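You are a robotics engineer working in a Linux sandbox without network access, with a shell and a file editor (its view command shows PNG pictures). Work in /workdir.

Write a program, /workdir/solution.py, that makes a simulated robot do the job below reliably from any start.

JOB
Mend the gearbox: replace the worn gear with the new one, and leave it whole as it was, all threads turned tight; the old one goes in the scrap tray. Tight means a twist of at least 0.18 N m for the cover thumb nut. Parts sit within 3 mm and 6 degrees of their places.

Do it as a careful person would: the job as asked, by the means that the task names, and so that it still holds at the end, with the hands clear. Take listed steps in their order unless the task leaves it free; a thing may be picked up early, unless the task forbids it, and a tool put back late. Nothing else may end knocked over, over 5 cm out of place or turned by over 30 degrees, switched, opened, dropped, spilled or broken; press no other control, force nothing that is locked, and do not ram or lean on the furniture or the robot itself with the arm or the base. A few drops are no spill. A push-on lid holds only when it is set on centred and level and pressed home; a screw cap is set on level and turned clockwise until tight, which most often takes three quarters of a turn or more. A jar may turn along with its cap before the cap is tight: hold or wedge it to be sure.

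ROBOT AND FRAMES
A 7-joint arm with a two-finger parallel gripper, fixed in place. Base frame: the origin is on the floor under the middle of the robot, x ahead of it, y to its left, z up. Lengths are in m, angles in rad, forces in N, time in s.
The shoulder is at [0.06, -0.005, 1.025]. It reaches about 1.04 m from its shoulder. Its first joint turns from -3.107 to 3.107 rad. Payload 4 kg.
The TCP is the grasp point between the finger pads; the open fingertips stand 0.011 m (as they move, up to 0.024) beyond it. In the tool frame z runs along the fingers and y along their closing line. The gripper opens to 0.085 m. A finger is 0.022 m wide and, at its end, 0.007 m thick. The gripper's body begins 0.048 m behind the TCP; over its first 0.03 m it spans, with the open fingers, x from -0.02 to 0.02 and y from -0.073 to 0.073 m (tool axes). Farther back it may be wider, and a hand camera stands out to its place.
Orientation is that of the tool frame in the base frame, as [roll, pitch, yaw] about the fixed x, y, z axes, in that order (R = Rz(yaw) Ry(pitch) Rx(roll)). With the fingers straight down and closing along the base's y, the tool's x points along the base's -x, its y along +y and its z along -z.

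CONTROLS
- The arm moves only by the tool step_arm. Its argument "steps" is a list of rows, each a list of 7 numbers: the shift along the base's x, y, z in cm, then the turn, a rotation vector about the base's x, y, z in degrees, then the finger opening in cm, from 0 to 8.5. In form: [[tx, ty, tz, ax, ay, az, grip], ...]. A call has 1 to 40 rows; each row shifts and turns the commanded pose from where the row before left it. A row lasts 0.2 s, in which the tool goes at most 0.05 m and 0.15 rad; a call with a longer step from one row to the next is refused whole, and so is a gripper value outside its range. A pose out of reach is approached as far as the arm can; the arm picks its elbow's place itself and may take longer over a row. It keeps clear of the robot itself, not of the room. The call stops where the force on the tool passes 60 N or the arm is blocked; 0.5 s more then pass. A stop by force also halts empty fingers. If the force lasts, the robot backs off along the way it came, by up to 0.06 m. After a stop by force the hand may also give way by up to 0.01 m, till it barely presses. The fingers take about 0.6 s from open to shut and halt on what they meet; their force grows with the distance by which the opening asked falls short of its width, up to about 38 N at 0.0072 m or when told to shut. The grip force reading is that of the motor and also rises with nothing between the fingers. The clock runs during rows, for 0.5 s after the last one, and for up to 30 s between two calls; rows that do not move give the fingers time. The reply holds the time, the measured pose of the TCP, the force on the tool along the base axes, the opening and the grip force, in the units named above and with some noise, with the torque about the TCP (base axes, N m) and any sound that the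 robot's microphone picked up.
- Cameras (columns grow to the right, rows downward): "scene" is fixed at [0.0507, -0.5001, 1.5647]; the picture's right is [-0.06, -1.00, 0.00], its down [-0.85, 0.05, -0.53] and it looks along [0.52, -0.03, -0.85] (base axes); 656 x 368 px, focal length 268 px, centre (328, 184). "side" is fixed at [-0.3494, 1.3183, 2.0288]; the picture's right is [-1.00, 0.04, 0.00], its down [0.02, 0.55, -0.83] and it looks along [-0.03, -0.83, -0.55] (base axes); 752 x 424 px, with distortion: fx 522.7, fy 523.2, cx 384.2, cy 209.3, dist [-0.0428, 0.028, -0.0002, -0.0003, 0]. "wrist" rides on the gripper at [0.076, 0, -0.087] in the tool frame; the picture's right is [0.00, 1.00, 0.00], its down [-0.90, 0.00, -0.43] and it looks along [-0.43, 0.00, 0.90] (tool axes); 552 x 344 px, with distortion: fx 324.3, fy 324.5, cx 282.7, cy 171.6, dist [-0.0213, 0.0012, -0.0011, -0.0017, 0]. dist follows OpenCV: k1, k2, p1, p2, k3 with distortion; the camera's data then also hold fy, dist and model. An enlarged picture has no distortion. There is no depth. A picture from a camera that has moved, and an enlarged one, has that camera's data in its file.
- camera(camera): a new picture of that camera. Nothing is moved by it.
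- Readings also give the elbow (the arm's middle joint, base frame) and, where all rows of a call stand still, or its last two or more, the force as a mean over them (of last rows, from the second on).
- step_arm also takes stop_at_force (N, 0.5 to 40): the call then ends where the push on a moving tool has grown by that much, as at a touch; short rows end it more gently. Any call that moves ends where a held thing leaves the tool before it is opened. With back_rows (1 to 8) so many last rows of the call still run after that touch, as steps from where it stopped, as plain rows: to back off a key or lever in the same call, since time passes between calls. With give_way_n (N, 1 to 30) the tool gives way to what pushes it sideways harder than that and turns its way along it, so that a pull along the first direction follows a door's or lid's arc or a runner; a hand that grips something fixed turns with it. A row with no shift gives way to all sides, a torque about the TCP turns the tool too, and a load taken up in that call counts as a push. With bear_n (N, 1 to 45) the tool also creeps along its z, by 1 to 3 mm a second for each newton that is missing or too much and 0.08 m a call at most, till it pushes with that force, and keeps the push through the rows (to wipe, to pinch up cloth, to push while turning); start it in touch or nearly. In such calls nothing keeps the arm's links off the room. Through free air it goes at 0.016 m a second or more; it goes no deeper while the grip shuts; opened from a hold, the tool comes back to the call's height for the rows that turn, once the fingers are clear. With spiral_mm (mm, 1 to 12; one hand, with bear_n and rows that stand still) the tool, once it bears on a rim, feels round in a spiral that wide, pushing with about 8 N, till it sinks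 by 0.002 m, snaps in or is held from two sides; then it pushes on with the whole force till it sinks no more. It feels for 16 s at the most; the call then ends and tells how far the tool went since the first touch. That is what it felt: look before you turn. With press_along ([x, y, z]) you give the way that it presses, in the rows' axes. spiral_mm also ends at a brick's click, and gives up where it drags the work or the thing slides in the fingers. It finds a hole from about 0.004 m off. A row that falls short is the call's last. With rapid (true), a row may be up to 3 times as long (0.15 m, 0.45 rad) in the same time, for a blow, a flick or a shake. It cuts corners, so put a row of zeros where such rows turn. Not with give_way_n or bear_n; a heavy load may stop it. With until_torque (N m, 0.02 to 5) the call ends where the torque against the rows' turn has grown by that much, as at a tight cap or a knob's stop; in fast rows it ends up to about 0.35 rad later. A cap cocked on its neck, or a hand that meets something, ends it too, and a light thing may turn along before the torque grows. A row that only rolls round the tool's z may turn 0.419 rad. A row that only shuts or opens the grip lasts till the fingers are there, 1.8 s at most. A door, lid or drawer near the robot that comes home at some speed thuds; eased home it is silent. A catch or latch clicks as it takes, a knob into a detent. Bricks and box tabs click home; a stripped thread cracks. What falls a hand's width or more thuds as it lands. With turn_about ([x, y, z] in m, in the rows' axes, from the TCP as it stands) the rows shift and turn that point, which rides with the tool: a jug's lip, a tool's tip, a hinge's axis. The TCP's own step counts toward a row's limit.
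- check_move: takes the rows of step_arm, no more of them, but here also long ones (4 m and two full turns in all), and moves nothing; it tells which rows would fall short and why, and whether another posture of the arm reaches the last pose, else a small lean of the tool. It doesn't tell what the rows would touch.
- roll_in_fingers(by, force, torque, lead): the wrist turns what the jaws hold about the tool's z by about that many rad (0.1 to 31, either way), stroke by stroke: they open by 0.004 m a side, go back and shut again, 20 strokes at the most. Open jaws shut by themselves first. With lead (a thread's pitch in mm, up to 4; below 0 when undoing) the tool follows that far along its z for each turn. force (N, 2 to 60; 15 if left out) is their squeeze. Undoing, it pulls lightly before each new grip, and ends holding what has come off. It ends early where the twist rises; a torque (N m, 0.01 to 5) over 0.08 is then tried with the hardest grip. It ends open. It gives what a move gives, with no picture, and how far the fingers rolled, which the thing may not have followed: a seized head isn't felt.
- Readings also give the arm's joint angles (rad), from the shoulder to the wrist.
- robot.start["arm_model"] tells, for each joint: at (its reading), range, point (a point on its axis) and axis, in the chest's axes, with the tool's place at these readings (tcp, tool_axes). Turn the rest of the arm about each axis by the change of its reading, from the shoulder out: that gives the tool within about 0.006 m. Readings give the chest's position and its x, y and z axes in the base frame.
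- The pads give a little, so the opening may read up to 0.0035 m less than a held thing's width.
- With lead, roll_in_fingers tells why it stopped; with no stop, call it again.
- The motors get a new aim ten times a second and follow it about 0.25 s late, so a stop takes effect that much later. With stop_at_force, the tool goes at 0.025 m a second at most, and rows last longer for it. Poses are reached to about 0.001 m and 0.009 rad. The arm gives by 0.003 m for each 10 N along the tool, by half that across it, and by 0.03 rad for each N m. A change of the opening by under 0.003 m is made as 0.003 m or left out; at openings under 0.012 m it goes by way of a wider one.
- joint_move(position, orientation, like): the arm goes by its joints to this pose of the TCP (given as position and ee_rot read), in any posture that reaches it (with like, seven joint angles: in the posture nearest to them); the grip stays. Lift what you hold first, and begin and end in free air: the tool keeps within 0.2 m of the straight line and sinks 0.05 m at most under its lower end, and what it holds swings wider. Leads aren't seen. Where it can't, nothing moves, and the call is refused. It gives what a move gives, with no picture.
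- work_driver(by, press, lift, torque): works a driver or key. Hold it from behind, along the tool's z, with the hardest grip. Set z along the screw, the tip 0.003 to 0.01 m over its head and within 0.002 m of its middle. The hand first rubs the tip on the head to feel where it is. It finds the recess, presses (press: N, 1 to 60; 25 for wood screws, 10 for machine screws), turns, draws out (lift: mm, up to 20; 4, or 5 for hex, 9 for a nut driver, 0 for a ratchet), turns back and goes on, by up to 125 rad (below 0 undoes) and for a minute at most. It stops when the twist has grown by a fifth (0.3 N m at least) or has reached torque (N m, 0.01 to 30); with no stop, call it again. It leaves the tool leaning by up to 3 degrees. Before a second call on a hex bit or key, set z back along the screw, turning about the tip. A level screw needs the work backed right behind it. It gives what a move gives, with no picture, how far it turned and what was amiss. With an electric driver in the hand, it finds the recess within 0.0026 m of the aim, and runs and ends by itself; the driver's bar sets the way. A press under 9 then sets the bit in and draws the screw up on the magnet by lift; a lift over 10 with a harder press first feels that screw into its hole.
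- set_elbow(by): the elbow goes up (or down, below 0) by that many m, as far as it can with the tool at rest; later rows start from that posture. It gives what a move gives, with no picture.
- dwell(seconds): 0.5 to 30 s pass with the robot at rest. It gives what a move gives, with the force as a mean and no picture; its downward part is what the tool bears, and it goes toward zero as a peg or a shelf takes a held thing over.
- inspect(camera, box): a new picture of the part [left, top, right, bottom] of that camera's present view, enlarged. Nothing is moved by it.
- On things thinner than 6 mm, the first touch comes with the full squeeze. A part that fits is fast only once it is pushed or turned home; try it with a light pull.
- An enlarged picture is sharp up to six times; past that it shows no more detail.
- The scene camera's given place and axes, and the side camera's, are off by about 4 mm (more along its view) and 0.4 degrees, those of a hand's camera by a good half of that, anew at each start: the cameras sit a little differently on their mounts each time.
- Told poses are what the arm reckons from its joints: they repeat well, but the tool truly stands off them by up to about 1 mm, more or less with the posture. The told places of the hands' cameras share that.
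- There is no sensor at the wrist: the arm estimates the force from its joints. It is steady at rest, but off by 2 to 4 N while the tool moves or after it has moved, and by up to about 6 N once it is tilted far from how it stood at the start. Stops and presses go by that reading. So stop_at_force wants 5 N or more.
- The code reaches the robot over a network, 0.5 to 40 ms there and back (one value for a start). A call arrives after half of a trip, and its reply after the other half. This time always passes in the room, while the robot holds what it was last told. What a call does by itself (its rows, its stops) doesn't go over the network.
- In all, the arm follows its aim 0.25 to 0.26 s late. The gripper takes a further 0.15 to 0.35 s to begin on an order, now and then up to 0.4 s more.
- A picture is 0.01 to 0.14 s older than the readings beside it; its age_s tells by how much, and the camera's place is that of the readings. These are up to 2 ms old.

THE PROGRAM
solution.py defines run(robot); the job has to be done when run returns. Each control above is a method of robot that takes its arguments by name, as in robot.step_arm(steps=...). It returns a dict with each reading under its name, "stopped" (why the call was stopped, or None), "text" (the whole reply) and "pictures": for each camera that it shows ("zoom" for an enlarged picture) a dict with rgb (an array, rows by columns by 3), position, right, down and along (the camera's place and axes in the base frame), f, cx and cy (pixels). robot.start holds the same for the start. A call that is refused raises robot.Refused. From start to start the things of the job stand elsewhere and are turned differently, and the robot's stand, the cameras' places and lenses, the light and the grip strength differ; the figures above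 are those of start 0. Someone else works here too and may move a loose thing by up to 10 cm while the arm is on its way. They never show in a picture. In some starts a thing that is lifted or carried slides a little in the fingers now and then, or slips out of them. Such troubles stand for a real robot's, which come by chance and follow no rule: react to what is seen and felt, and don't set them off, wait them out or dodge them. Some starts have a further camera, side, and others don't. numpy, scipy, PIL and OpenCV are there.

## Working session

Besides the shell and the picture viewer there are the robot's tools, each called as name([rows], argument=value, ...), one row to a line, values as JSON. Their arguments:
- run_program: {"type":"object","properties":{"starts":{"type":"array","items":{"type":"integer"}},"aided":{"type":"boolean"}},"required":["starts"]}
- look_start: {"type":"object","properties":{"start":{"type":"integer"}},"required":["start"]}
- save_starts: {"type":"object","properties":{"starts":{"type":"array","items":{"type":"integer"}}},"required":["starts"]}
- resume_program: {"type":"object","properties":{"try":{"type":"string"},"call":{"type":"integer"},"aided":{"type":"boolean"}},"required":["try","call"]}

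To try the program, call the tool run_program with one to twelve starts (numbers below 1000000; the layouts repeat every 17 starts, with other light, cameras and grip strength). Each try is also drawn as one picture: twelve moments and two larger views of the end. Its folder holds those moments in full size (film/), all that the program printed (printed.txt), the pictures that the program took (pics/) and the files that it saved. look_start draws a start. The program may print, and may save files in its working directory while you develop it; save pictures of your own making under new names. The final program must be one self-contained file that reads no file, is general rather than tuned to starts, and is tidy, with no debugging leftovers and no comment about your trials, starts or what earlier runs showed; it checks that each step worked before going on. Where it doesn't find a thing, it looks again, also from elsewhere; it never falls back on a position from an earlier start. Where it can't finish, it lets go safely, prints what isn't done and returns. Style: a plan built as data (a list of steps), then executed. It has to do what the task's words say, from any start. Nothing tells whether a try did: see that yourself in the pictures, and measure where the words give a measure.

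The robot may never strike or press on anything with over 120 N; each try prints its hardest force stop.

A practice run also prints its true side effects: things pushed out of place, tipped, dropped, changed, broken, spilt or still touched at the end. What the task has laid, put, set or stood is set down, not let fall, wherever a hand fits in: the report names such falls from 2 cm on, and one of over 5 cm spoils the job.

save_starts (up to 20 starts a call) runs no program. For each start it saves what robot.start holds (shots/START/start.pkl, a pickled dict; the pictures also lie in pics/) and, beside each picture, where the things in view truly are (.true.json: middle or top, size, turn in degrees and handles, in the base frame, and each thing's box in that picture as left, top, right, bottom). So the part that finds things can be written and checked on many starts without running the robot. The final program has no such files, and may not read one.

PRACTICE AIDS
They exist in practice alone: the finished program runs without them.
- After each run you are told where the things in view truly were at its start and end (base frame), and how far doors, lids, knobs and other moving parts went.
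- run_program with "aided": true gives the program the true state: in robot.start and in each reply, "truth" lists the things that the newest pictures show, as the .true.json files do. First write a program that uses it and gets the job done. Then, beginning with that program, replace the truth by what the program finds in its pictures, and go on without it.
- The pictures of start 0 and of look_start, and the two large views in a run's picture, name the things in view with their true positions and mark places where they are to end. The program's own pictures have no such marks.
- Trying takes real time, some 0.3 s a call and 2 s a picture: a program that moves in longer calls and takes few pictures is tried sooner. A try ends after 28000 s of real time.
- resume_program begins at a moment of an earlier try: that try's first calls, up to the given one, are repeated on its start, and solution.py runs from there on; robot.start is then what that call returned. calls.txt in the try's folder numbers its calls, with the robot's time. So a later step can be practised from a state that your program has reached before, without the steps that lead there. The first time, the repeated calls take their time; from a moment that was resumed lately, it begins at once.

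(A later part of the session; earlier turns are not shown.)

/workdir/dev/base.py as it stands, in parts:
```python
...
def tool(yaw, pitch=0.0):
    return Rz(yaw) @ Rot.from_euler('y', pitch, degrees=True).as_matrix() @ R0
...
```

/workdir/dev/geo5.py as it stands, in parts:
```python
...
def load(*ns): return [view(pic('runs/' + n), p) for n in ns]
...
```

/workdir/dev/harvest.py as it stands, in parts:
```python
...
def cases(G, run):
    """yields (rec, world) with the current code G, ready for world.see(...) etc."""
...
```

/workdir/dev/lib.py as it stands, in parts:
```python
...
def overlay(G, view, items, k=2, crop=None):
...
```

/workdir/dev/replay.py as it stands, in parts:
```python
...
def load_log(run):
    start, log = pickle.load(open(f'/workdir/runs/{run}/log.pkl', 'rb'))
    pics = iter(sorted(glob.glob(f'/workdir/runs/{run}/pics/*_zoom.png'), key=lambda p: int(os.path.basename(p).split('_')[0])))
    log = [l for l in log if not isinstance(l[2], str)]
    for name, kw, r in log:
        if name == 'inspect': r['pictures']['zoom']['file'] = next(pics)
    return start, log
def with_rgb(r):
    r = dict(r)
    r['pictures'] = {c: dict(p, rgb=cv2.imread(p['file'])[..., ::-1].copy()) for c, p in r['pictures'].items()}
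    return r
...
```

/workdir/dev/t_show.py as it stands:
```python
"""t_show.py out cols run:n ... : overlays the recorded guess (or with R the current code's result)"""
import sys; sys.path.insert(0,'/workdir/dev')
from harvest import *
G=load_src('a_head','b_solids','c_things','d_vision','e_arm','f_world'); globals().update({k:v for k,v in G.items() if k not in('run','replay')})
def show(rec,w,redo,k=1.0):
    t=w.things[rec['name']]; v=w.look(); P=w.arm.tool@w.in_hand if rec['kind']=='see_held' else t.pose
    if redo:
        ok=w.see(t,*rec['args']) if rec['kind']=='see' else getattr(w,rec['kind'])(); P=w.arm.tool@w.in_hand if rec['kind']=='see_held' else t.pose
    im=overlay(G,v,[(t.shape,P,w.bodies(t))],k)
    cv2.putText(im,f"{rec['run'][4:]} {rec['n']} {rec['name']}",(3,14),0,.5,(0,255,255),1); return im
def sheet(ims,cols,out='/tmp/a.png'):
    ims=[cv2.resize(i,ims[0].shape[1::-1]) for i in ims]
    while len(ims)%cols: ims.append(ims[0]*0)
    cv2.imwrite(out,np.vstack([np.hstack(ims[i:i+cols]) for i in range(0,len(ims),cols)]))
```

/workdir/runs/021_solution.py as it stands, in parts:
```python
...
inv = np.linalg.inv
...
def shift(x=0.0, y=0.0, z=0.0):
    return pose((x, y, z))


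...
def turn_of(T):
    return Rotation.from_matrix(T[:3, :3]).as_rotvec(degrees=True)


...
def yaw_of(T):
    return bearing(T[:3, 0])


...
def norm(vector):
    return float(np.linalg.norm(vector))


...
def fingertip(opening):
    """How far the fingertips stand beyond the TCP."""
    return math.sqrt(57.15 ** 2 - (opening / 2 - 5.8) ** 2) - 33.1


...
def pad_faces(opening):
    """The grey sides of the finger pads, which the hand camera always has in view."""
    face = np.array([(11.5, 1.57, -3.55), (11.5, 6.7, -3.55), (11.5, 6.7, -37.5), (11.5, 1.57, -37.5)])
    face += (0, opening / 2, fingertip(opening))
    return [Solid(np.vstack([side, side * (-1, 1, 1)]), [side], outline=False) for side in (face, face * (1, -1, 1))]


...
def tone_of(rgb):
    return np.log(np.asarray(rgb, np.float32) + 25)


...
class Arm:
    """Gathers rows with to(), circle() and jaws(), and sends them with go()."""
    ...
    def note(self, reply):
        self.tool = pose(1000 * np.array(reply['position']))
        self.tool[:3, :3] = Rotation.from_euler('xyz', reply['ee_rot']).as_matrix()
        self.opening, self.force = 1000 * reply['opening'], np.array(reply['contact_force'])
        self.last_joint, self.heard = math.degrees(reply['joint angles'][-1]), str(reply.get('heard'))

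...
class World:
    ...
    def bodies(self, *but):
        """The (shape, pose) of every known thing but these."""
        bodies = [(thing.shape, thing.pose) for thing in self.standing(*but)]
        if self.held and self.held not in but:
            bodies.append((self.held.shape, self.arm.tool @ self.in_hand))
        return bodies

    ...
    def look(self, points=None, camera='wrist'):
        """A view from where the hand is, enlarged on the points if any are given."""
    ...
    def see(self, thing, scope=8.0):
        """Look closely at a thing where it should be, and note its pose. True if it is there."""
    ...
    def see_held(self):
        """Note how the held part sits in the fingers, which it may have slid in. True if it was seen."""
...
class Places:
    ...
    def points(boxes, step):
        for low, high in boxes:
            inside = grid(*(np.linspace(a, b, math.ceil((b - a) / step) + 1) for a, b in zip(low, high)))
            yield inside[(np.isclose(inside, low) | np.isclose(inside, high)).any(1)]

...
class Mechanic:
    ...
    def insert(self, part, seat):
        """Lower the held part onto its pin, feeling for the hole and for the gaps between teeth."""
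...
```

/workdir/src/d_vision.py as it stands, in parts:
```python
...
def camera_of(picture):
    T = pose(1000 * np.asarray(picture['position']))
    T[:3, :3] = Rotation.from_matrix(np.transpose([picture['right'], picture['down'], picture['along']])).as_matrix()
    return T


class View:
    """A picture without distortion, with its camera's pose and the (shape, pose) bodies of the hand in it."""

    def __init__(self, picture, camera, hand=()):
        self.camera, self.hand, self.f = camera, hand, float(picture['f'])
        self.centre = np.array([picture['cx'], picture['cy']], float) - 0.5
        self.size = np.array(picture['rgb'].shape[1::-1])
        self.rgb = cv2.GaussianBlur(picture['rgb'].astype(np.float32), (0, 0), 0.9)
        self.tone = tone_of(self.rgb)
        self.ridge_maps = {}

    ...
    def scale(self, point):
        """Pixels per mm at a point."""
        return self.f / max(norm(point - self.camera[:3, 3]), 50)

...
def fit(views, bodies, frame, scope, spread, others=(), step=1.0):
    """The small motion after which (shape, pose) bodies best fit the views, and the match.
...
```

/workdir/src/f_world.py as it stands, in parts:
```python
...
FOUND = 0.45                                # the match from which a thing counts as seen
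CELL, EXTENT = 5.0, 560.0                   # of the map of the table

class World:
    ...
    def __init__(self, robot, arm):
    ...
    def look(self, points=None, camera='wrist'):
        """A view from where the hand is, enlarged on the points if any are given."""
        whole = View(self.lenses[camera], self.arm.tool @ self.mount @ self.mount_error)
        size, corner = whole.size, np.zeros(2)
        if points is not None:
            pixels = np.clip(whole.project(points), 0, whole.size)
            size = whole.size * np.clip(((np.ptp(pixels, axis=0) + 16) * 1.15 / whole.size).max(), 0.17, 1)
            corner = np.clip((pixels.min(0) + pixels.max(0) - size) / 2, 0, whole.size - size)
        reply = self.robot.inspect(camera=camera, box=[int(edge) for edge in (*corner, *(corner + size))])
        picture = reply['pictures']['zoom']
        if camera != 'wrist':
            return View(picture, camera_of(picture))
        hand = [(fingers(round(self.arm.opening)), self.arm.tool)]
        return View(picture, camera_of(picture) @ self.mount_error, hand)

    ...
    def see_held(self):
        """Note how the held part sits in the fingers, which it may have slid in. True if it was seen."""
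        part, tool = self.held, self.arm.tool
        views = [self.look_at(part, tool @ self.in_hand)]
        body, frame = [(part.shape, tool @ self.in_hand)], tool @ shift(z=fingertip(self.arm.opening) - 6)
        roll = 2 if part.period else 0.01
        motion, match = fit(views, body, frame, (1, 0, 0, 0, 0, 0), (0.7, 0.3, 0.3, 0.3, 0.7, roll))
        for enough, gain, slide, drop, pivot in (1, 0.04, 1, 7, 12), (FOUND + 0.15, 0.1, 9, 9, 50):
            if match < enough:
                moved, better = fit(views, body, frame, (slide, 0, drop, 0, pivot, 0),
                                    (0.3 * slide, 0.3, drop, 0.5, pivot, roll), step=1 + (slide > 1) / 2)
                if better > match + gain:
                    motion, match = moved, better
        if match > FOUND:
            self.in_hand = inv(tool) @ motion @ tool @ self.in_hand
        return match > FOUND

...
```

```bash
cd /workdir; export OMP_NUM_THREADS=1 OPENBLAS_NUM_THREADS=1; python - <<'E'
import re
p='src/d_vision.py'; s=open(p).read()
s=s.replace('''    def __init__(self, picture, camera, hand=()):
        self.camera, self.hand, self.f = camera, hand, float(picture['f'])
        self.centre = np.array([picture['cx'], picture['cy']], float) - 0.5
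        self.size = np.array(picture['rgb'].shape[1::-1])
        self.rgb = cv2.GaussianBlur(picture['rgb'].astype(np.float32), (0, 0), 0.9)
''','''    def __init__(self, picture, camera, hand=(), longest_f=np.inf):
        self.camera, self.hand, self.f = camera, hand, min(float(picture['f']), longest_f)
        shrink = self.f / picture['f']
        rgb = cv2.resize(picture['rgb'].astype(np.float32), None, fx=shrink, fy=shrink, interpolation=cv2.INTER_AREA)
        self.centre = shrink * np.array([picture['cx'], picture['cy']]) - 0.5
        self.size = np.array(rgb.shape[1::-1])
        self.rgb = cv2.GaussianBlur(rgb, (0, 0), 0.9)
''')
open(p,'w').write(s)
p='src/f_world.py'; s=open(p).read()
s=s.replace('''        size, corner = whole.size, np.zeros(2)
        if points is not None:
''','''        size, corner, longest_f = whole.size, np.zeros(2), np.inf
        if points is not None:
            longest_f = whole.f * FINEST / whole.scale(points.mean(0))
''')
s=s.replace("return View(picture, camera_of(picture) @ self.mount_error, hand)","return View(picture, camera_of(picture) @ self.mount_error, hand, longest_f)")
s=s.replace("CELL, EXTENT = 5.0","FINEST = float(__import__('os').environ.get('FINEST', 3.5))                                # pixels per mm beyond which the shapes are not true\nCELL, EXTENT = 5.0")
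s=s.replace('''        roll = 2 if part.period else 0.01
        motion, match = fit(views, body, frame, (1, 0, 0, 0, 0, 0), (0.7, 0.3, 0.3, 0.3, 0.7, roll))
''','''        roll = min(part.period / 2, 3)
        motion, match = fit(views, body, frame, (1, 1, 0, 0, 0, roll), (0.7, 0.7, 0.3, 0.3, 0.7, roll + 0.01))
        frame = frame @ shift(y=(inv(frame) @ motion @ frame)[1, 3])
        body = [(part.shape, frame @ inv(tool @ shift(z=fingertip(self.arm.opening) - 6)) @ body[0][1])]
''') if 0 else s
open(p,'w').write(s)
E
(FINEST=3.5 N=0 python dev/t_see2.py '021_start*' 'held|nut' > /tmp/o1 &  FINEST=2.8 N=0 python dev/t_see2.py '021_start*' 'held|nut' > /tmp/o2; wait; cat /tmp/o1 /tmp/o2)
```

```text
cap    see_held    n  29 match min 0.38 med 0.48 err med [-0.35  0.14  0.35] sd [1.   0.61 0.75] tilt sd 0.5 t 0.1
collar see_held    n  16 match min 0.45 med 0.71 err med [-0.83  0.09 -0.18] sd [1.55 0.9  2.63] tilt sd 12.4 t 0.1
cover  see_held    n  10 match min 0.61 med 0.74 err med [-0.69 -0.13  0.08] sd [0.76 0.67 1.11] tilt sd 0.2 t 0.2
crank  see_held    n  14 match min 0.52 med 0.66 err med [-0.73 -0.76 -0.6 ] sd [1.1  0.87 1.02] tilt sd 1.4 t 0.2
gear   see_held    n  30 match min 0.40 med 0.48 err med [ 0.24 -0.12  0.04] sd [0.87 0.7  0.5 ] tilt sd 0.4 t 0.2
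nut    see         n  48 match min 0.61 med 0.73 err med [-0.81  0.01  0.88] sd [0.94 0.74 1.39] tilt sd 0.0 t 0.1
nut    see_held    n  29 match min 0.62 med 0.76 err med [-0.84 -0.12  1.2 ] sd [0.88 0.5  1.05] tilt sd 0.8 t 0.1
pinion see_held    n  10 match min 0.52 med 0.70 err med [-0.24 -0.14 -0.11] sd [0.83 1.04 1.68] tilt sd 0.9 t 0.2
66 outliers
cap    see_held    n  29 match min 0.42 med 0.54 err med [-0.42  0.14  0.05] sd [0.96 0.62 0.85] tilt sd 4.5 t 0.1
collar see_held    n  16 match min 0.48 med 0.77 err med [-0.85  0.09 -0.07] sd [1.58 0.79 2.61] tilt sd 12.4 t 0.1
cover  see_held    n  10 match min 0.61 med 0.74 err med [-0.69 -0.13  0.08] sd [0.76 0.67 1.11] tilt sd 0.2 t 0.2
crank  see_held    n  14 match min 0.57 med 0.67 err med [-0.84 -0.66 -0.57] sd [1.17 0.95 1.14] tilt sd 1.6 t 0.2
gear   see_held    n  30 match min 0.40 med 0.54 err med [-0.02 -0.07 -0.01] sd [0.82 0.81 0.8 ] tilt sd 0.8 t 0.2
nut    see         n  48 match min 0.68 med 0.78 err med [-0.74 -0.1   0.58] sd [0.91 0.64 0.66] tilt sd 0.0 t 0.1
nut    see_held    n  29 match min 0.61 med 0.77 err med [-0.13 -0.06  0.32] sd [0.95 0.46 1.48] tilt sd 1.3 t 0.1
pinion see_held    n  10 match min 0.47 med 0.71 err med [-0.24 -0.13  0.25] sd [0.56 0.55 1.14] tilt sd 0.6 t 0.2
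59 outliers
```

```bash
cd /workdir; export OMP_NUM_THREADS=1 OPENBLAS_NUM_THREADS=1; cat > /tmp/v2.py <<'E'
import sys; sys.path.insert(0,'/workdir/dev')
from t_show import *
ims=[]; want=sys.argv[1].split(','); kind=sys.argv[2]; per=int(sys.argv[3])
for run in sorted(glob.glob('runs/021_start*')):
    run=os.path.basename(run); seen={}
    for rec,w in cases(G,run):
        if rec['name'] in want and rec['kind']==kind and seen.get(rec['name'],0)<per and len(ims)<12:
            seen[rec['name']]=seen.get(rec['name'],0)+1
            t=w.things[rec['name']]; P=w.arm.tool@w.in_hand if kind=='see_held' else t.pose
            if len(sys.argv)>4:
                w.see_held() if kind=='see_held' else w.see(t); P=w.arm.tool@w.in_hand if kind=='see_held' else t.pose
            v=w.look(); v.tone=tone_of(255*(v.rgb/255)**0.6)
            im=overlay(G,v,[(t.shape,P,w.bodies(t))],1)
            cv2.putText(im,f"{run} {rec['n']} {rec['name']} o {rec['opening']:.1f}",(3,14),0,.5,(0,255,255),1)
            ims.append(im)
sheet(ims,3)
E
python /tmp/v2.py cap see_held 1
```

```text
(no output)
```

View /tmp/a.png

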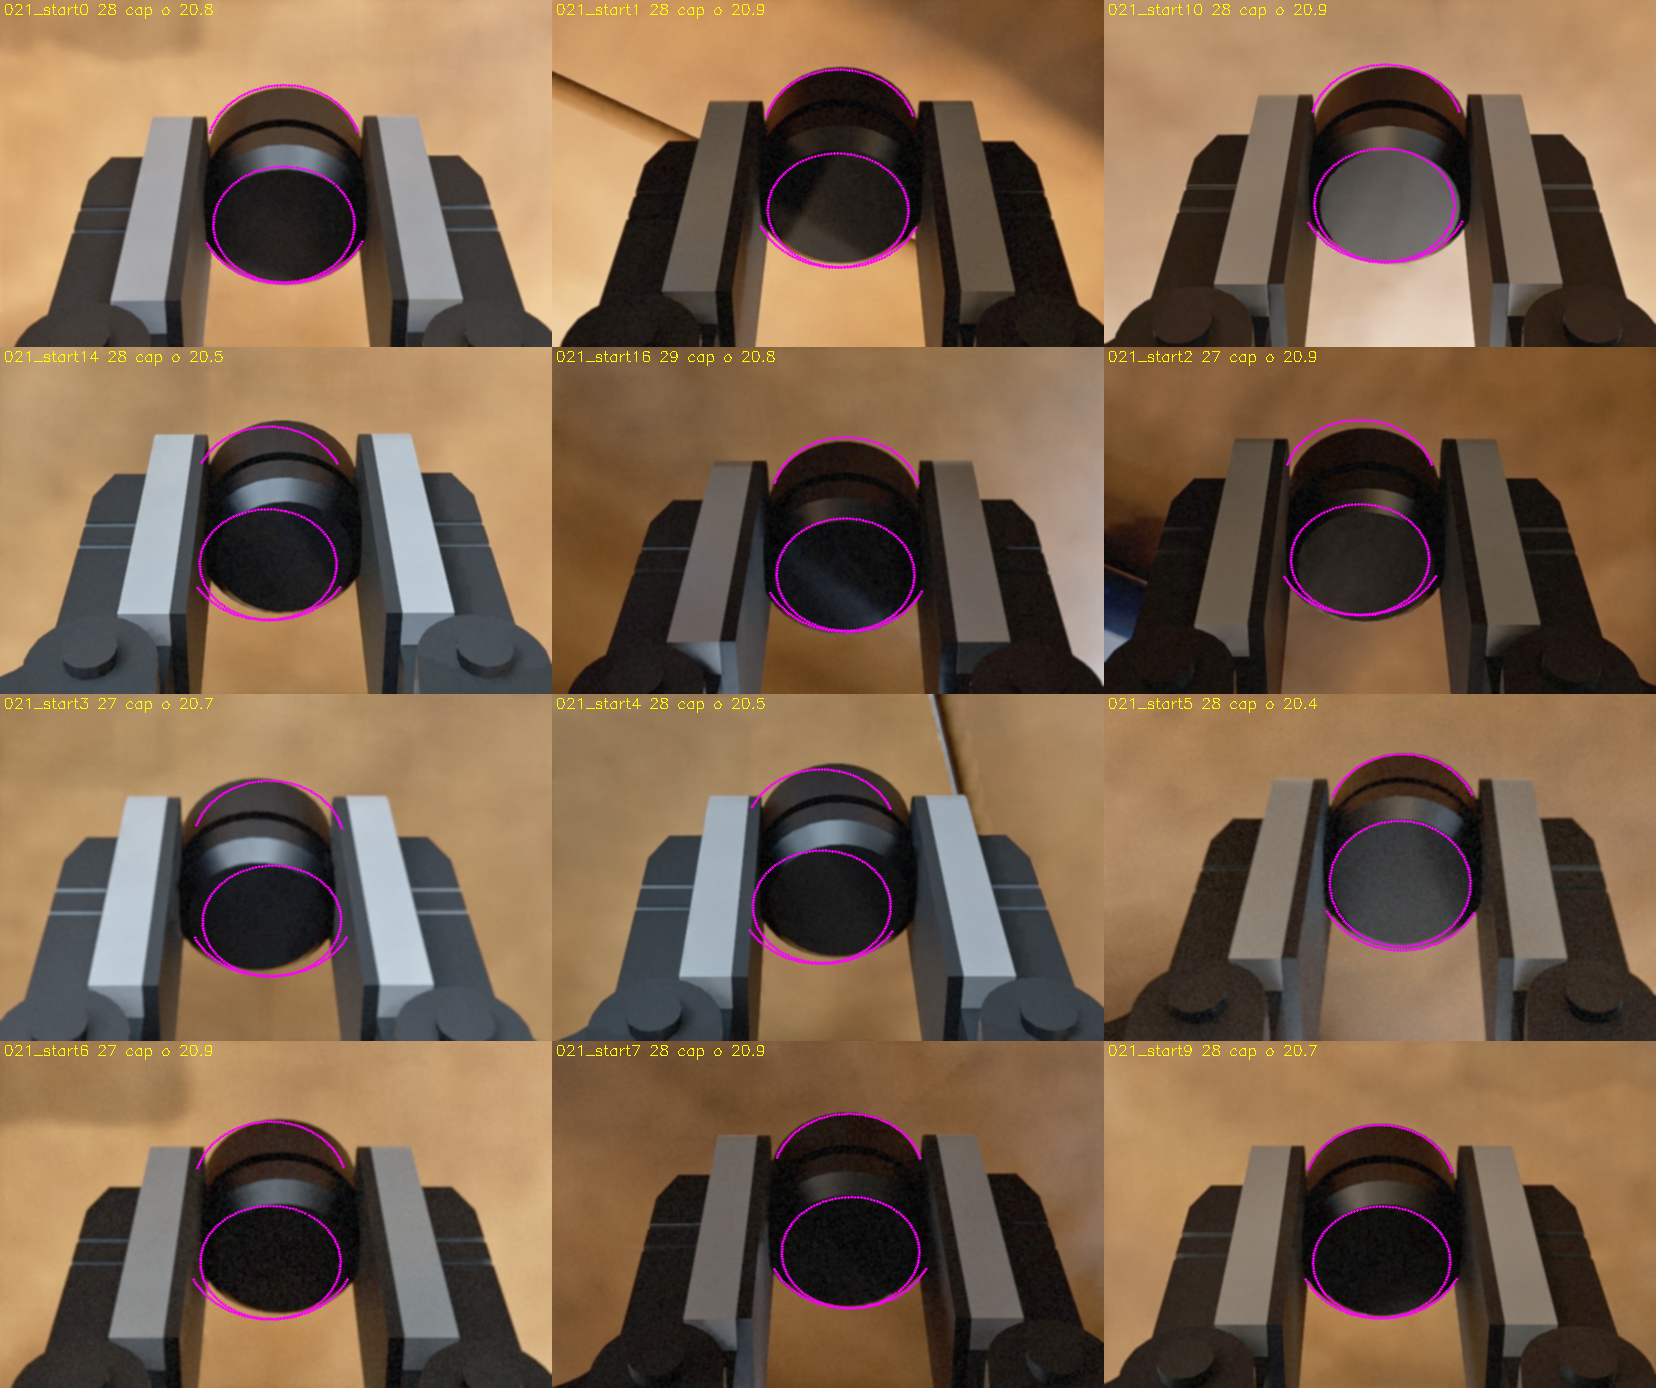

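```bash
cd /workdir; export OMP_NUM_THREADS=1 OPENBLAS_NUM_THREADS=1; cat > /tmp/v3.py <<'E'
import sys; sys.path.insert(0,'/workdir/dev')
from t_show import *
for run in ['021_start14','021_start3','021_start6','021_start0']:
    out=[]
    for rec,w in cases(G,run):
        if len(out)>=16: break
        v=w.look(); v.hand=(); tool=w.arm.tool; r=[]
        for face in pad_faces(w.arm.opening):
            try:
                m,q=fit([v],[([face],tool)],tool,(0,4,1,0,0,0),(0.3,4,2,.01,.01,.01),step=0.5)
                r.append(f"{(inv(tool)@m@tool)[1,3]:5.1f}({q:.1f})")
            except Exception as e: r.append('   -  ')
        out.append(f"{rec['n']}:{rec['name'][:4]}{'H' if rec['held'] else ' '} o{rec['opening']:.0f} "+''.join(r))
    print(run, rec['mount_error'][:3,3]); 
    for i in range(0,len(out),4): print('  ',' | '.join(out[i:i+4]))
E
python /tmp/v3.py
```

```text
021_start14 [ 0.44  0.09 -2.29]
   23:cap  o36   1.4(0.8)  1.9(0.8) | 28:capH o20   1.5(0.9)  2.4(0.8) | 31:capH o20   1.6(0.9)  2.5(0.9) | 34:capH o20   1.5(0.8)  2.5(0.8)
   37:capH o20   1.3(0.9)  2.4(0.8) | 40:capH o20   1.3(0.9)  2.3(0.8) | 43:capH o20   1.5(0.9)  2.6(0.8) | 46:capH o20   1.4(0.8)  2.5(0.8)
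   49:capH o20   1.5(0.8)  2.6(0.8) | 52:capH o20   1.5(0.9)  2.6(0.8) | 55:capH o20   1.3(0.8)  2.4(0.8)
021_start3 [-2.9  -2.38  1.  ]
   22:cap  o35  -0.5(0.8) -1.5(0.8) | 27:capH o21  -2.3(0.9) -1.4(0.9) | 30:capH o21  -2.4(0.9) -1.5(0.8) | 33:capH o21  -2.0(0.9) -1.1(0.9)
   36:capH o21  -2.1(0.9) -1.2(0.9) | 39:capH o21  -2.2(0.9) -1.4(0.8) | 42:capH o21  -2.1(0.9) -1.2(0.9) | 45:capH o21  -2.6(0.9) -1.7(0.9)
   48:capH o21  -2.5(0.9) -1.6(0.9) | 51:capH o21  -2.4(0.8) -1.7(0.8) | 54:capH o21  -2.3(0.9) -1.4(0.9)
021_start6 [-0.57 -0.17  4.73]
   22:cap  o35  -0.2(0.6)  0.8(0.6) | 27:capH o21   0.3(0.8)  2.2(0.8) | 30:capH o21   0.1(0.7)  2.2(0.6) | 32:capH o21  -0.2(0.7)  1.8(0.7)
   34:capH o20   0.3(0.8)  2.0(0.8) | 38:cap  o28   0.4(0.5)  1.3(0.5) | 41:cran  o36   0.4(0.9)  1.6(1.0) | 46:cranH o22   0.8(0.9)  1.9(0.9)
   50:cran  o30   1.1(0.9)  1.8(0.9) | 53:coll  o44  -1.2(0.7)  0.0(0.8) | 58:collH o30  -1.1(0.9)  0.5(0.9) | 62:coll  o38  -1.1(0.9) -0.4(0.9)
   65:fron  o41  -0.7(0.7)  0.1(0.8) | 78:fronH o27  -1.1(0.7)  0.8(0.8) | 82:fron  o36   0.1(0.7)  0.8(0.8) | 85:left  o40   0.0(0.9) -0.1(0.9)
021_start0 [-0.12  2.34  0.53]
   23:cap  o35  -0.5(0.6)  0.5(0.5) | 28:capH o21  -0.9(0.5)  1.1(0.5) | 32:cap  o29  -0.4(0.4)  0.6(0.4) | 35:cran  o36  -0.2(0.8)  0.9(0.8)
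   45:cran  o36  -0.0(0.8)  1.3(0.8) | 50:cranH o22  -0.9(0.7)  0.8(0.8) | 54:cran  o30  -0.6(0.9)  0.4(0.9) | 57:coll  o44  -0.5(0.6)  1.2(0.6)
   62:collH o30  -0.8(0.6)  1.3(0.6) | 66:coll  o39  -0.3(0.5)  0.8(0.5) | 69:fron  o39  -0.7(0.7)  0.1(0.7) | 82:fronH o25  -1.7(0.9) -0.4(0.8)
   86:fron  o33  -1.4(0.7) -0.5(0.6) | 89:left  o40  -0.7(0.4)  0.5(0.5) | 102:leftH o25  -0.4(0.5)  1.6(0.5) | 106:left  o33  -0.6(0.4)  0.9(0.5)
```

```bash
cd /workdir; export OMP_NUM_THREADS=1 OPENBLAS_NUM_THREADS=1; cat > /tmp/v4.py <<'E'
import sys; sys.path.insert(0,'/workdir/dev')
from t_show import *
import replay as R
run=sys.argv[1]
start,out=pickle.load(open(f'runs/{run}/cases.pkl','rb')); me=out[0]['mount_error']
start,log=load_log(run)
class Rb: pass
rb=Rb(); rb.start=start; arm=Arm(rb); mount=inv(arm.tool)@camera_of(start['pictures']['wrist'])
res=[]
for n,(name,kw,r) in enumerate(log[:int(sys.argv[2])]):
    if name=='step_arm': arm.note(r); continue
    if kw['camera']!='wrist': continue
    p=with_rgb(r)['pictures']['zoom']; cam=camera_of(p); rel=inv(arm.tool@mount)@cam
    v=View(p,cam@me); tool=arm.tool; o=[]
    for face in pad_faces(arm.opening):
        m,q=fit([v],[([face],tool)],tool,(0,4,1,0,0,0),(0.3,4,2,.01,.01,.01),step=0.5)
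        o.append(((inv(tool)@m@tool)[1,3],q,(inv(tool)@m@tool)[2,3]))
    if min(o[0][1],o[1][1])>0.4: res.append(f"{n:3d} o{arm.opening:3.0f} q7{arm.last_joint:5.0f} mid{(o[0][0]+o[1][0])/2:5.1f} gap{o[0][0]-o[1][0]:5.1f} z{o[0][2]:5.1f}{o[1][2]:5.1f} f{p['f']:5.0f} rel{norm(rel[:3,3]):4.1f}{norm(turn_of(rel)):4.1f} Fy{float(arm.force@tool[:3,1]):5.1f}")
for i in range(0,len(res),2): print(' | '.join(res[i:i+2]))
E
python /tmp/v4.py 021_start6 140; python /tmp/v4.py 021_start14 32
```

```text
  2 o 85 q7    3 mid -0.1 gap -2.1 z  0.2 -1.7 f  317 rel 1.1 0.1 Fy -2.2 |   4 o 85 q7    5 mid -0.3 gap -2.1 z -1.6 -1.6 f  317 rel 1.5 0.1 Fy -3.0
  6 o 40 q7  -78 mid  1.0 gap -0.9 z -1.6 -1.6 f  317 rel 0.5 0.1 Fy -0.0 |   8 o 40 q7   87 mid  0.1 gap -0.1 z -0.2 -0.4 f  317 rel 1.2 0.0 Fy  0.4
  9 o 40 q7   87 mid -0.0 gap -0.0 z -0.0 -0.1 f  712 rel 1.3 0.0 Fy  0.4 |  11 o 85 q7    3 mid -0.1 gap -1.8 z -1.6 -1.8 f  317 rel 1.2 0.1 Fy -1.9
 13 o 85 q7   -1 mid -0.2 gap -1.7 z -1.3 -1.6 f  317 rel 1.1 0.1 Fy -1.1 |  18 o 85 q7    7 mid -0.1 gap -1.7 z -2.0 -2.0 f  317 rel 1.4 0.1 Fy -2.4
 21 o 35 q7  -44 mid  0.5 gap -1.1 z -1.6 -1.6 f  317 rel 0.9 0.1 Fy -3.5 |  22 o 35 q7  -44 mid  0.3 gap -1.0 z -1.3 -2.3 f 1096 rel 1.2 0.1 Fy -3.5
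 27 o 21 q7  -52 mid  1.2 gap -1.9 z -0.9 -0.9 f  957 rel 0.7 0.1 Fy -1.4 |  30 o 21 q7  -52 mid  1.1 gap -2.1 z -1.4  0.5 f  957 rel 0.9 0.0 Fy  0.6
 32 o 21 q7  -46 mid  0.8 gap -2.0 z -1.2 -1.3 f  984 rel 1.0 0.1 Fy -0.9 |  34 o 20 q7  -52 mid  1.2 gap -1.7 z -0.9 -0.9 f  968 rel 0.8 0.1 Fy -2.3
 38 o 28 q7  -51 mid  0.9 gap -0.9 z -0.5 -0.2 f 1096 rel 0.6 0.1 Fy -2.5 |  40 o 36 q7  -73 mid  0.9 gap -1.4 z -1.8 -1.7 f  317 rel 0.7 0.1 Fy -1.7
 41 o 36 q7  -73 mid  1.0 gap -1.2 z -1.6 -1.7 f  451 rel 0.5 0.1 Fy -1.7 |  46 o 22 q7  -83 mid  1.4 gap -1.1 z -1.5 -1.6 f  574 rel 0.5 0.1 Fy -0.2
 50 o 30 q7  -83 mid  1.4 gap -0.6 z -1.4 -1.5 f  442 rel 0.5 0.1 Fy -0.1 |  52 o 44 q7   12 mid -0.2 gap -1.2 z -1.5 -1.5 f  317 rel 1.3 0.1 Fy -0.9
 53 o 44 q7   12 mid -0.6 gap -1.2 z -0.8 -1.7 f  939 rel 1.8 0.2 Fy -0.9 |  58 o 30 q7   17 mid -0.3 gap -1.5 z -0.5 -0.5 f  816 rel 1.3 0.0 Fy -0.7
 62 o 38 q7   17 mid -0.7 gap -0.7 z -0.9 -1.0 f  934 rel 1.7 0.0 Fy -0.6 |  64 o 41 q7   15 mid -0.3 gap -1.0 z -1.6 -1.7 f  317 rel 1.4 0.1 Fy -1.2
 65 o 41 q7   15 mid -0.3 gap -0.8 z -2.2 -2.0 f 1003 rel 1.2 0.2 Fy -1.2 |  78 o 27 q7  -23 mid -0.2 gap -1.9 z -1.1 -1.7 f  899 rel 1.4 0.1 Fy -2.0
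 82 o 36 q7  -23 mid  0.5 gap -0.7 z -1.9 -2.0 f 1028 rel 0.7 0.1 Fy -2.8 |  84 o 40 q7   90 mid -0.1 gap  0.0 z  0.3  0.3 f  317 rel 1.7 0.1 Fy  3.2
 85 o 40 q7   90 mid -0.0 gap  0.1 z  0.7  0.7 f 1008 rel 1.5 0.1 Fy  3.2 |  98 o 25 q7   76 mid  0.2 gap -0.3 z  0.2  0.2 f  881 rel 1.5 0.1 Fy  2.7
102 o  8 q7  -15 mid -0.2 gap -0.5 z -1.9 -1.9 f  317 rel 1.4 0.1 Fy -0.1 | 105 o 40 q7   50 mid  0.0 gap  0.2 z  0.4  0.4 f 1038 rel 1.5 0.1 Fy  3.6
110 o 26 q7   63 mid  0.2 gap -0.8 z  0.3  0.2 f  890 rel 1.3 0.1 Fy  2.8 | 114 o 35 q7   65 mid -0.2 gap -0.3 z  0.1  0.1 f 1014 rel 1.5 0.0 Fy  3.3
116 o 28 q7   68 mid -0.1 gap -0.4 z -0.4 -0.5 f  317 rel 1.2 0.1 Fy  1.9 | 117 o 28 q7   68 mid  0.0 gap -0.4 z -0.4 -0.4 f  317 rel 1.3 0.1 Fy  1.9
122 o 14 q7   27 mid -0.8 gap -1.0 z -0.8 -0.9 f  317 rel 1.8 0.1 Fy -1.9 | 126 o 22 q7   29 mid -0.5 gap -0.4 z -1.0 -1.1 f  317 rel 1.4 0.1 Fy  1.0
128 o 30 q7  -21 mid -0.1 gap -1.1 z -1.9 -1.9 f  317 rel 1.3 0.1 Fy -2.2 | 129 o 30 q7  -21 mid -0.2 gap -1.0 z -1.4 -0.5 f  771 rel 1.4 0.1 Fy -2.2
134 o 16 q7  -98 mid  1.2 gap -1.2 z -1.6 -1.6 f  541 rel 0.5 0.1 Fy -1.5 | 138 o 24 q7  -96 mid  1.1 gap -0.6 z -1.8 -1.9 f  724 rel 0.4 0.1 Fy -1.1
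  2 o 85 q7   -8 mid  1.1 gap -1.3 z -0.8 -1.3 f  317 rel 2.0 0.2 Fy  0.4 |   4 o 85 q7   -6 mid  1.1 gap -1.5 z -0.6 -0.9 f  317 rel 2.1 0.3 Fy  1.0
  6 o 40 q7  -92 mid  1.7 gap -0.2 z  0.1 -0.3 f  317 rel 0.9 0.1 Fy -0.2 |   8 o 40 q7   79 mid -0.0 gap -0.1 z  0.1 -0.1 f  317 rel 2.4 0.3 Fy -0.3
  9 o 40 q7   79 mid -0.0 gap  0.1 z  0.2  0.1 f  712 rel 2.4 0.3 Fy -0.3 |  11 o 85 q7  -10 mid  1.2 gap -2.1 z -1.3 -1.7 f  317 rel 2.4 0.3 Fy  0.3
 13 o 85 q7  -12 mid  0.7 gap -1.8 z -1.1 -1.2 f  317 rel 2.4 0.3 Fy  0.5 |  19 o 85 q7   -7 mid  1.3 gap -1.6 z -0.4 -0.9 f  317 rel 1.9 0.2 Fy  0.3
 22 o 36 q7  -60 mid  1.8 gap -0.6 z -0.4 -0.6 f  317 rel 1.3 0.2 Fy  0.5 |  23 o 36 q7  -60 mid  1.6 gap -0.5 z -0.3 -0.4 f 1152 rel 1.4 0.2 Fy  0.5
 28 o 20 q7  -77 mid  2.0 gap -0.9 z  0.9  0.8 f  995 rel 0.2 0.1 Fy  0.1 |  31 o 20 q7  -77 mid  2.1 gap -0.9 z  0.8  0.6 f  995 rel 0.4 0.1 Fy  1.4
```

```bash
cd /workdir; export OMP_NUM_THREADS=1 OPENBLAS_NUM_THREADS=1; cat > /tmp/v5.py <<'E'
import sys; sys.path.insert(0,'/workdir/dev')
from t_show import *
for run in sys.argv[1:]:
    start,log=load_log(run)
    class Rb: pass
    rb=Rb(); rb.start=start; arm=Arm(rb); mount=inv(arm.tool)@camera_of(start['pictures']['wrist']); print(run, mount[:3,3])
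    k=0
    for n,(name,kw,r) in enumerate(log[:140]):
        if name=='step_arm': arm.note(r); continue
        if kw['camera']!='wrist': continue
        if k==0: print(list(r.keys()), {a:b for a,b in r['pictures']['zoom'].items()}, r['text'][:600])
        k+=1
        if k%3!=1: continue
        cam=camera_of(r['pictures']['zoom']); d=cam[:3,3]-(arm.tool@mount)[:3,3]
        print(f"{n:3d} q7{arm.last_joint:5.0f} yaw {yaw_of(arm.tool):5.0f} base {d} tool {d@arm.tool[:3,:3]} turn {turn_of(cam@inv(arm.tool@mount))}", (np.array(r['position'])*1000-arm.tool[:3,3]) if 'position' in r else '')
E
python /tmp/v5.py 021_start6 021_start14
```

```text
021_start6 [ 75.62   0.63 -87.15]
['stopped', 'text', '0.98 times; it has an f, cx and cy of its own', 'truth', 'pictures'] {'position': array([ 0.46, -0.48,  1.3 ]), 'right': array([-0.77, -0.64, -0.  ]), 'down': array([-0.64,  0.76,  0.09]), 'along': array([-0.06,  0.07, -1.  ]), 'f': 317.2, 'cx': 281.3, 'cy': 172.2, 'age_s': 0.115, 'file': '/workdir/runs/021_start6/pics/003_zoom.png'} 0.98 times; it has an f, cx and cy of its own
  2 q7    3 yaw   -50 base [ 0.44  1.   -0.24] tool [-0.54 -0.98  0.06] turn [ 0.12 -0.   -0.03] 
  8 q7   87 yaw    39 base [-0.15  1.11 -0.4 ] tool [ 0.59 -0.96  0.4 ] turn [-0.02  0.04  0.01] 
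 13 q7   -1 yaw   -29 base [ 0.29  1.08 -0.04] tool [-0.27 -1.08 -0.07] turn [0.13 0.   0.01] 
 16 q7   -1 yaw   -29 base [-0.41  0.88  0.16] tool [-0.68 -0.56 -0.42] turn [ 0.23 -0.13  0.01] 
 21 q7  -44 yaw  -105 base [ 0.56  0.51 -0.38] tool [-0.64 -0.42  0.38] turn [ 0.08 -0.01 -0.1 ] 
 30 q7  -52 yaw  -135 base [ 0.49  0.66 -0.25] tool [-0.81  0.12  0.25] turn [ 0.03 -0.04  0.01] 
 38 q7  -51 yaw  -135 base [ 0.48  0.3  -0.06] tool [-0.55 -0.13  0.09] turn [ 0.05 -0.08  0.02] 
 46 q7  -83 yaw  -165 base [ 0.34  0.41 -0.  ] tool [-0.44  0.31  0.  ] turn [ 0.01 -0.07  0.03] 
 53 q7   12 yaw   -45 base [ 0.66  1.42 -0.95] tool [-0.52 -1.47  0.96] turn [ 0.11  0.13 -0.1 ] 
 64 q7   15 yaw   -45 base [ 0.46  1.28 -0.23] tool [-0.57 -1.24  0.23] turn [ 0.07 -0.   -0.01] 
 82 q7  -23 yaw   -70 base [ 0.23  0.57 -0.3 ] tool [-0.46 -0.42  0.29] turn [ 0.09 -0.04 -0.  ] 
 98 q7   76 yaw    91 base [-0.86  1.18 -0.02] tool [ 1.19 -0.83  0.01] turn [-0.02 -0.04 -0.09] 
105 q7   50 yaw    60 base [-0.31  1.47 -0.22] tool [ 1.12 -1.01  0.22] turn [-0.07  0.03 -0.04] 
116 q7   68 yaw    45 base [-0.19  1.19 -0.1 ] tool [ 0.71 -0.97  0.1 ] turn [-0.01  0.09 -0.06] 
126 q7   29 yaw    16 base [-0.03  1.4   0.25] tool [ 0.34 -1.35 -0.27] turn [ 0.07  0.03 -0.09] 
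134 q7  -98 yaw  -150 base [0.25 0.29 0.25] tool [-0.36  0.12 -0.25] turn [ 0.04  0.04 -0.01] 
021_start14 [ 76.41   1.27 -86.88]
['stopped', 'text', '0.98 times; it has an f, cx and cy of its own', 'truth', 'pictures'] {'position': array([ 0.41, -0.59,  1.22]), 'right': array([-0.86, -0.51, -0.  ]), 'down': array([-0.5 ,  0.86,  0.1 ]), 'along': array([-0.05,  0.08, -1.  ]), 'f': 317.2, 'cx': 281.3, 'cy': 172.2, 'age_s': 0.027, 'file': '/workdir/runs/021_start14/pics/004_zoom.png'} 0.98 times; it has an f, cx and cy of its own
  2 q7   -8 yaw   -60 base [0.14 2.   0.06] tool [-1.53 -1.14 -0.62] turn [-0.19  0.08 -0.01] 
  8 q7   79 yaw    31 base [-1.59  1.78  0.07] tool [-0.45 -2.35 -0.07] turn [-0.27 -0.07  0.01] 
 13 q7  -12 yaw   -40 base [-0.37  2.38 -0.08] tool [-1.73 -1.59 -0.56] turn [-0.26  0.07 -0.1 ] 
 16 q7  -12 yaw   -40 base [-0.77  2.08  0.02] tool [-1.8  -1.1  -0.69] turn [-0.19 -0.04 -0.11] 
 20 q7   -7 yaw   -78 base [ 0.45  1.75 -0.37] tool [-1.64 -0.81 -0.21] turn [-0.18  0.12  0.  ] 
 28 q7  -77 yaw  -150 base [0.21 0.12 0.03] tool [-0.24 -0.   -0.03] turn [-0.    0.09  0.02] 
 37 q7  -76 yaw  -150 base [ 0.61  0.22 -0.17] tool [-0.63 -0.12  0.17] turn [-0.01  0.11  0.02] 
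 46 q7  -77 yaw  -150 base [0.71 0.42 0.63] tool [-0.82  0.   -0.63] turn [-0.03  0.11  0.04] 
 55 q7  -77 yaw  -150 base [0.71 0.32 0.33] tool [-0.77 -0.08 -0.33] turn [-0.02  0.09  0.04] 
```

```bash
cd /workdir; export OMP_NUM_THREADS=1 OPENBLAS_NUM_THREADS=1; cat > /tmp/v6.py <<'E'
import sys; sys.path.insert(0,'/workdir/dev')
from t_show import *
for run in sys.argv[1:]:
    start,log=load_log(run)
    class Rb: pass
    rb=Rb(); rb.start=start; arm=Arm(rb); mount=inv(arm.tool)@camera_of(start['pictures']['wrist'])
    D=[]; fresh=False
    for n,(name,kw,r) in enumerate(log):
        if name=='step_arm': arm.note(r); fresh=True; continue
        if kw['camera']!='wrist': continue
        cam=camera_of(r['pictures']['zoom']); D.append((arm.tool,cam,fresh)); fresh=False
    # position: cam = tool.p + R a + e (+ linear in position)
    for lin in 0,1:
        A=[];b=[];b2=[]
        mid=np.mean([t[:3,3] for t,_,_ in D],0)
        for t,c,f in D:
            R=t[:3,:3]; A.append(np.c_[R,np.eye(3),np.kron(np.eye(3),(t[:3,3]-mid)/200) if lin else np.zeros((3,0))]); b.append(c[:3,3]-t[:3,3]-R@MOUNT[:3,3]); b2.append(turn_of(c@inv(t@mount)))
        A=np.vstack(A); b=np.concatenate(b); b2=np.concatenate(b2)
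        x=np.linalg.solve(A.T@A+0.01*np.eye(A.shape[1]),A.T@b); res=(b-A@x).reshape(-1,3)
        y=np.linalg.solve(A.T@A+0.01*np.eye(A.shape[1]),A.T@b2); res2=(b2-A@y).reshape(-1,3)
        fr=np.array([d[2] for d in D])
        print(run,len(D),'a',x[:3],'e',x[3:6],'res',res[fr].std(0),res[~fr].std(0),'max',abs(res).max(0),'| turn e',y[3:6],'res',res2.std(0))
E
python /tmp/v6.py 021_start6 021_start0 021_start16 021_start9 021_start7
```

```text
021_start6 110 a [ 0.03  0.09 -0.12] e [ 0.    0.84 -0.17] res [0.18 0.16 0.19] [0.26 0.3  0.34] max [0.77 0.79 0.8 ] | turn e [ 0.03 -0.    0.21] res [0.05 0.04 0.04]
021_start6 110 a [ 0.06  0.1  -0.19] e [-0.01  0.85 -0.24] res [0.17 0.17 0.19] [0.21 0.28 0.34] max [0.51 0.81 0.83] | turn e [ 0.02 -0.01  0.18] res [0.05 0.04 0.04]
021_start0 108 a [ 0.    0.05 -0.8 ] e [ 0.39  0.81 -0.78] res [0.18 0.15 0.18] [0.4  0.34 0.35] max [0.93 0.96 0.74] | turn e [-0.04 -0.08  0.11] res [0.04 0.04 0.04]
021_start0 108 a [ 0.04  0.05 -0.74] e [ 0.38  0.82 -0.72] res [0.21 0.17 0.18] [0.36 0.3  0.35] max [0.99 0.89 0.75] | turn e [-0.05 -0.08  0.08] res [0.04 0.04 0.04]
021_start16 164 a [-0.01  0.03  0.08] e [0.98 0.81 0.07] res [0.17 0.16 0.16] [0.25 0.22 0.31] max [0.77 0.58 1.06] | turn e [0.   0.   0.15] res [0.04 0.04 0.05]
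021_start16 164 a [-0.02  0.05  0.15] e [0.99 0.82 0.14] res [0.17 0.16 0.16] [0.24 0.21 0.31] max [0.78 0.52 1.07] | turn e [0.   0.   0.14] res [0.04 0.04 0.05]
021_start9 58 a [ 0.02  0.05 -0.52] e [ 0.67 -0.4  -0.43] res [0.17 0.16 0.19] [0.19 0.37 0.45] max [0.42 0.63 0.91] | turn e [-0.08  0.07  0.16] res [0.05 0.05 0.03]
021_start9 58 a [ 0.06  0.03 -0.67] e [ 0.66 -0.41 -0.58] res [0.16 0.17 0.23] [0.22 0.27 0.36] max [0.44 0.52 0.65] | turn e [-0.07  0.06 -0.07] res [0.04 0.04 0.03]
021_start7 102 a [ 0.01  0.03 -0.12] e [-0.79  0.6  -0.1 ] res [0.15 0.17 0.17] [0.3  0.23 0.37] max [0.89 0.8  0.77] | turn e [-0.03 -0.04  0.17] res [0.05 0.06 0.07]
021_start7 102 a [-0.    0.04 -0.21] e [-0.78  0.6  -0.18] res [0.14 0.16 0.18] [0.3  0.24 0.35] max [0.89 0.74 0.75] | turn e [-0.03 -0.04  0.2 ] res [0.05 0.06 0.06]
```

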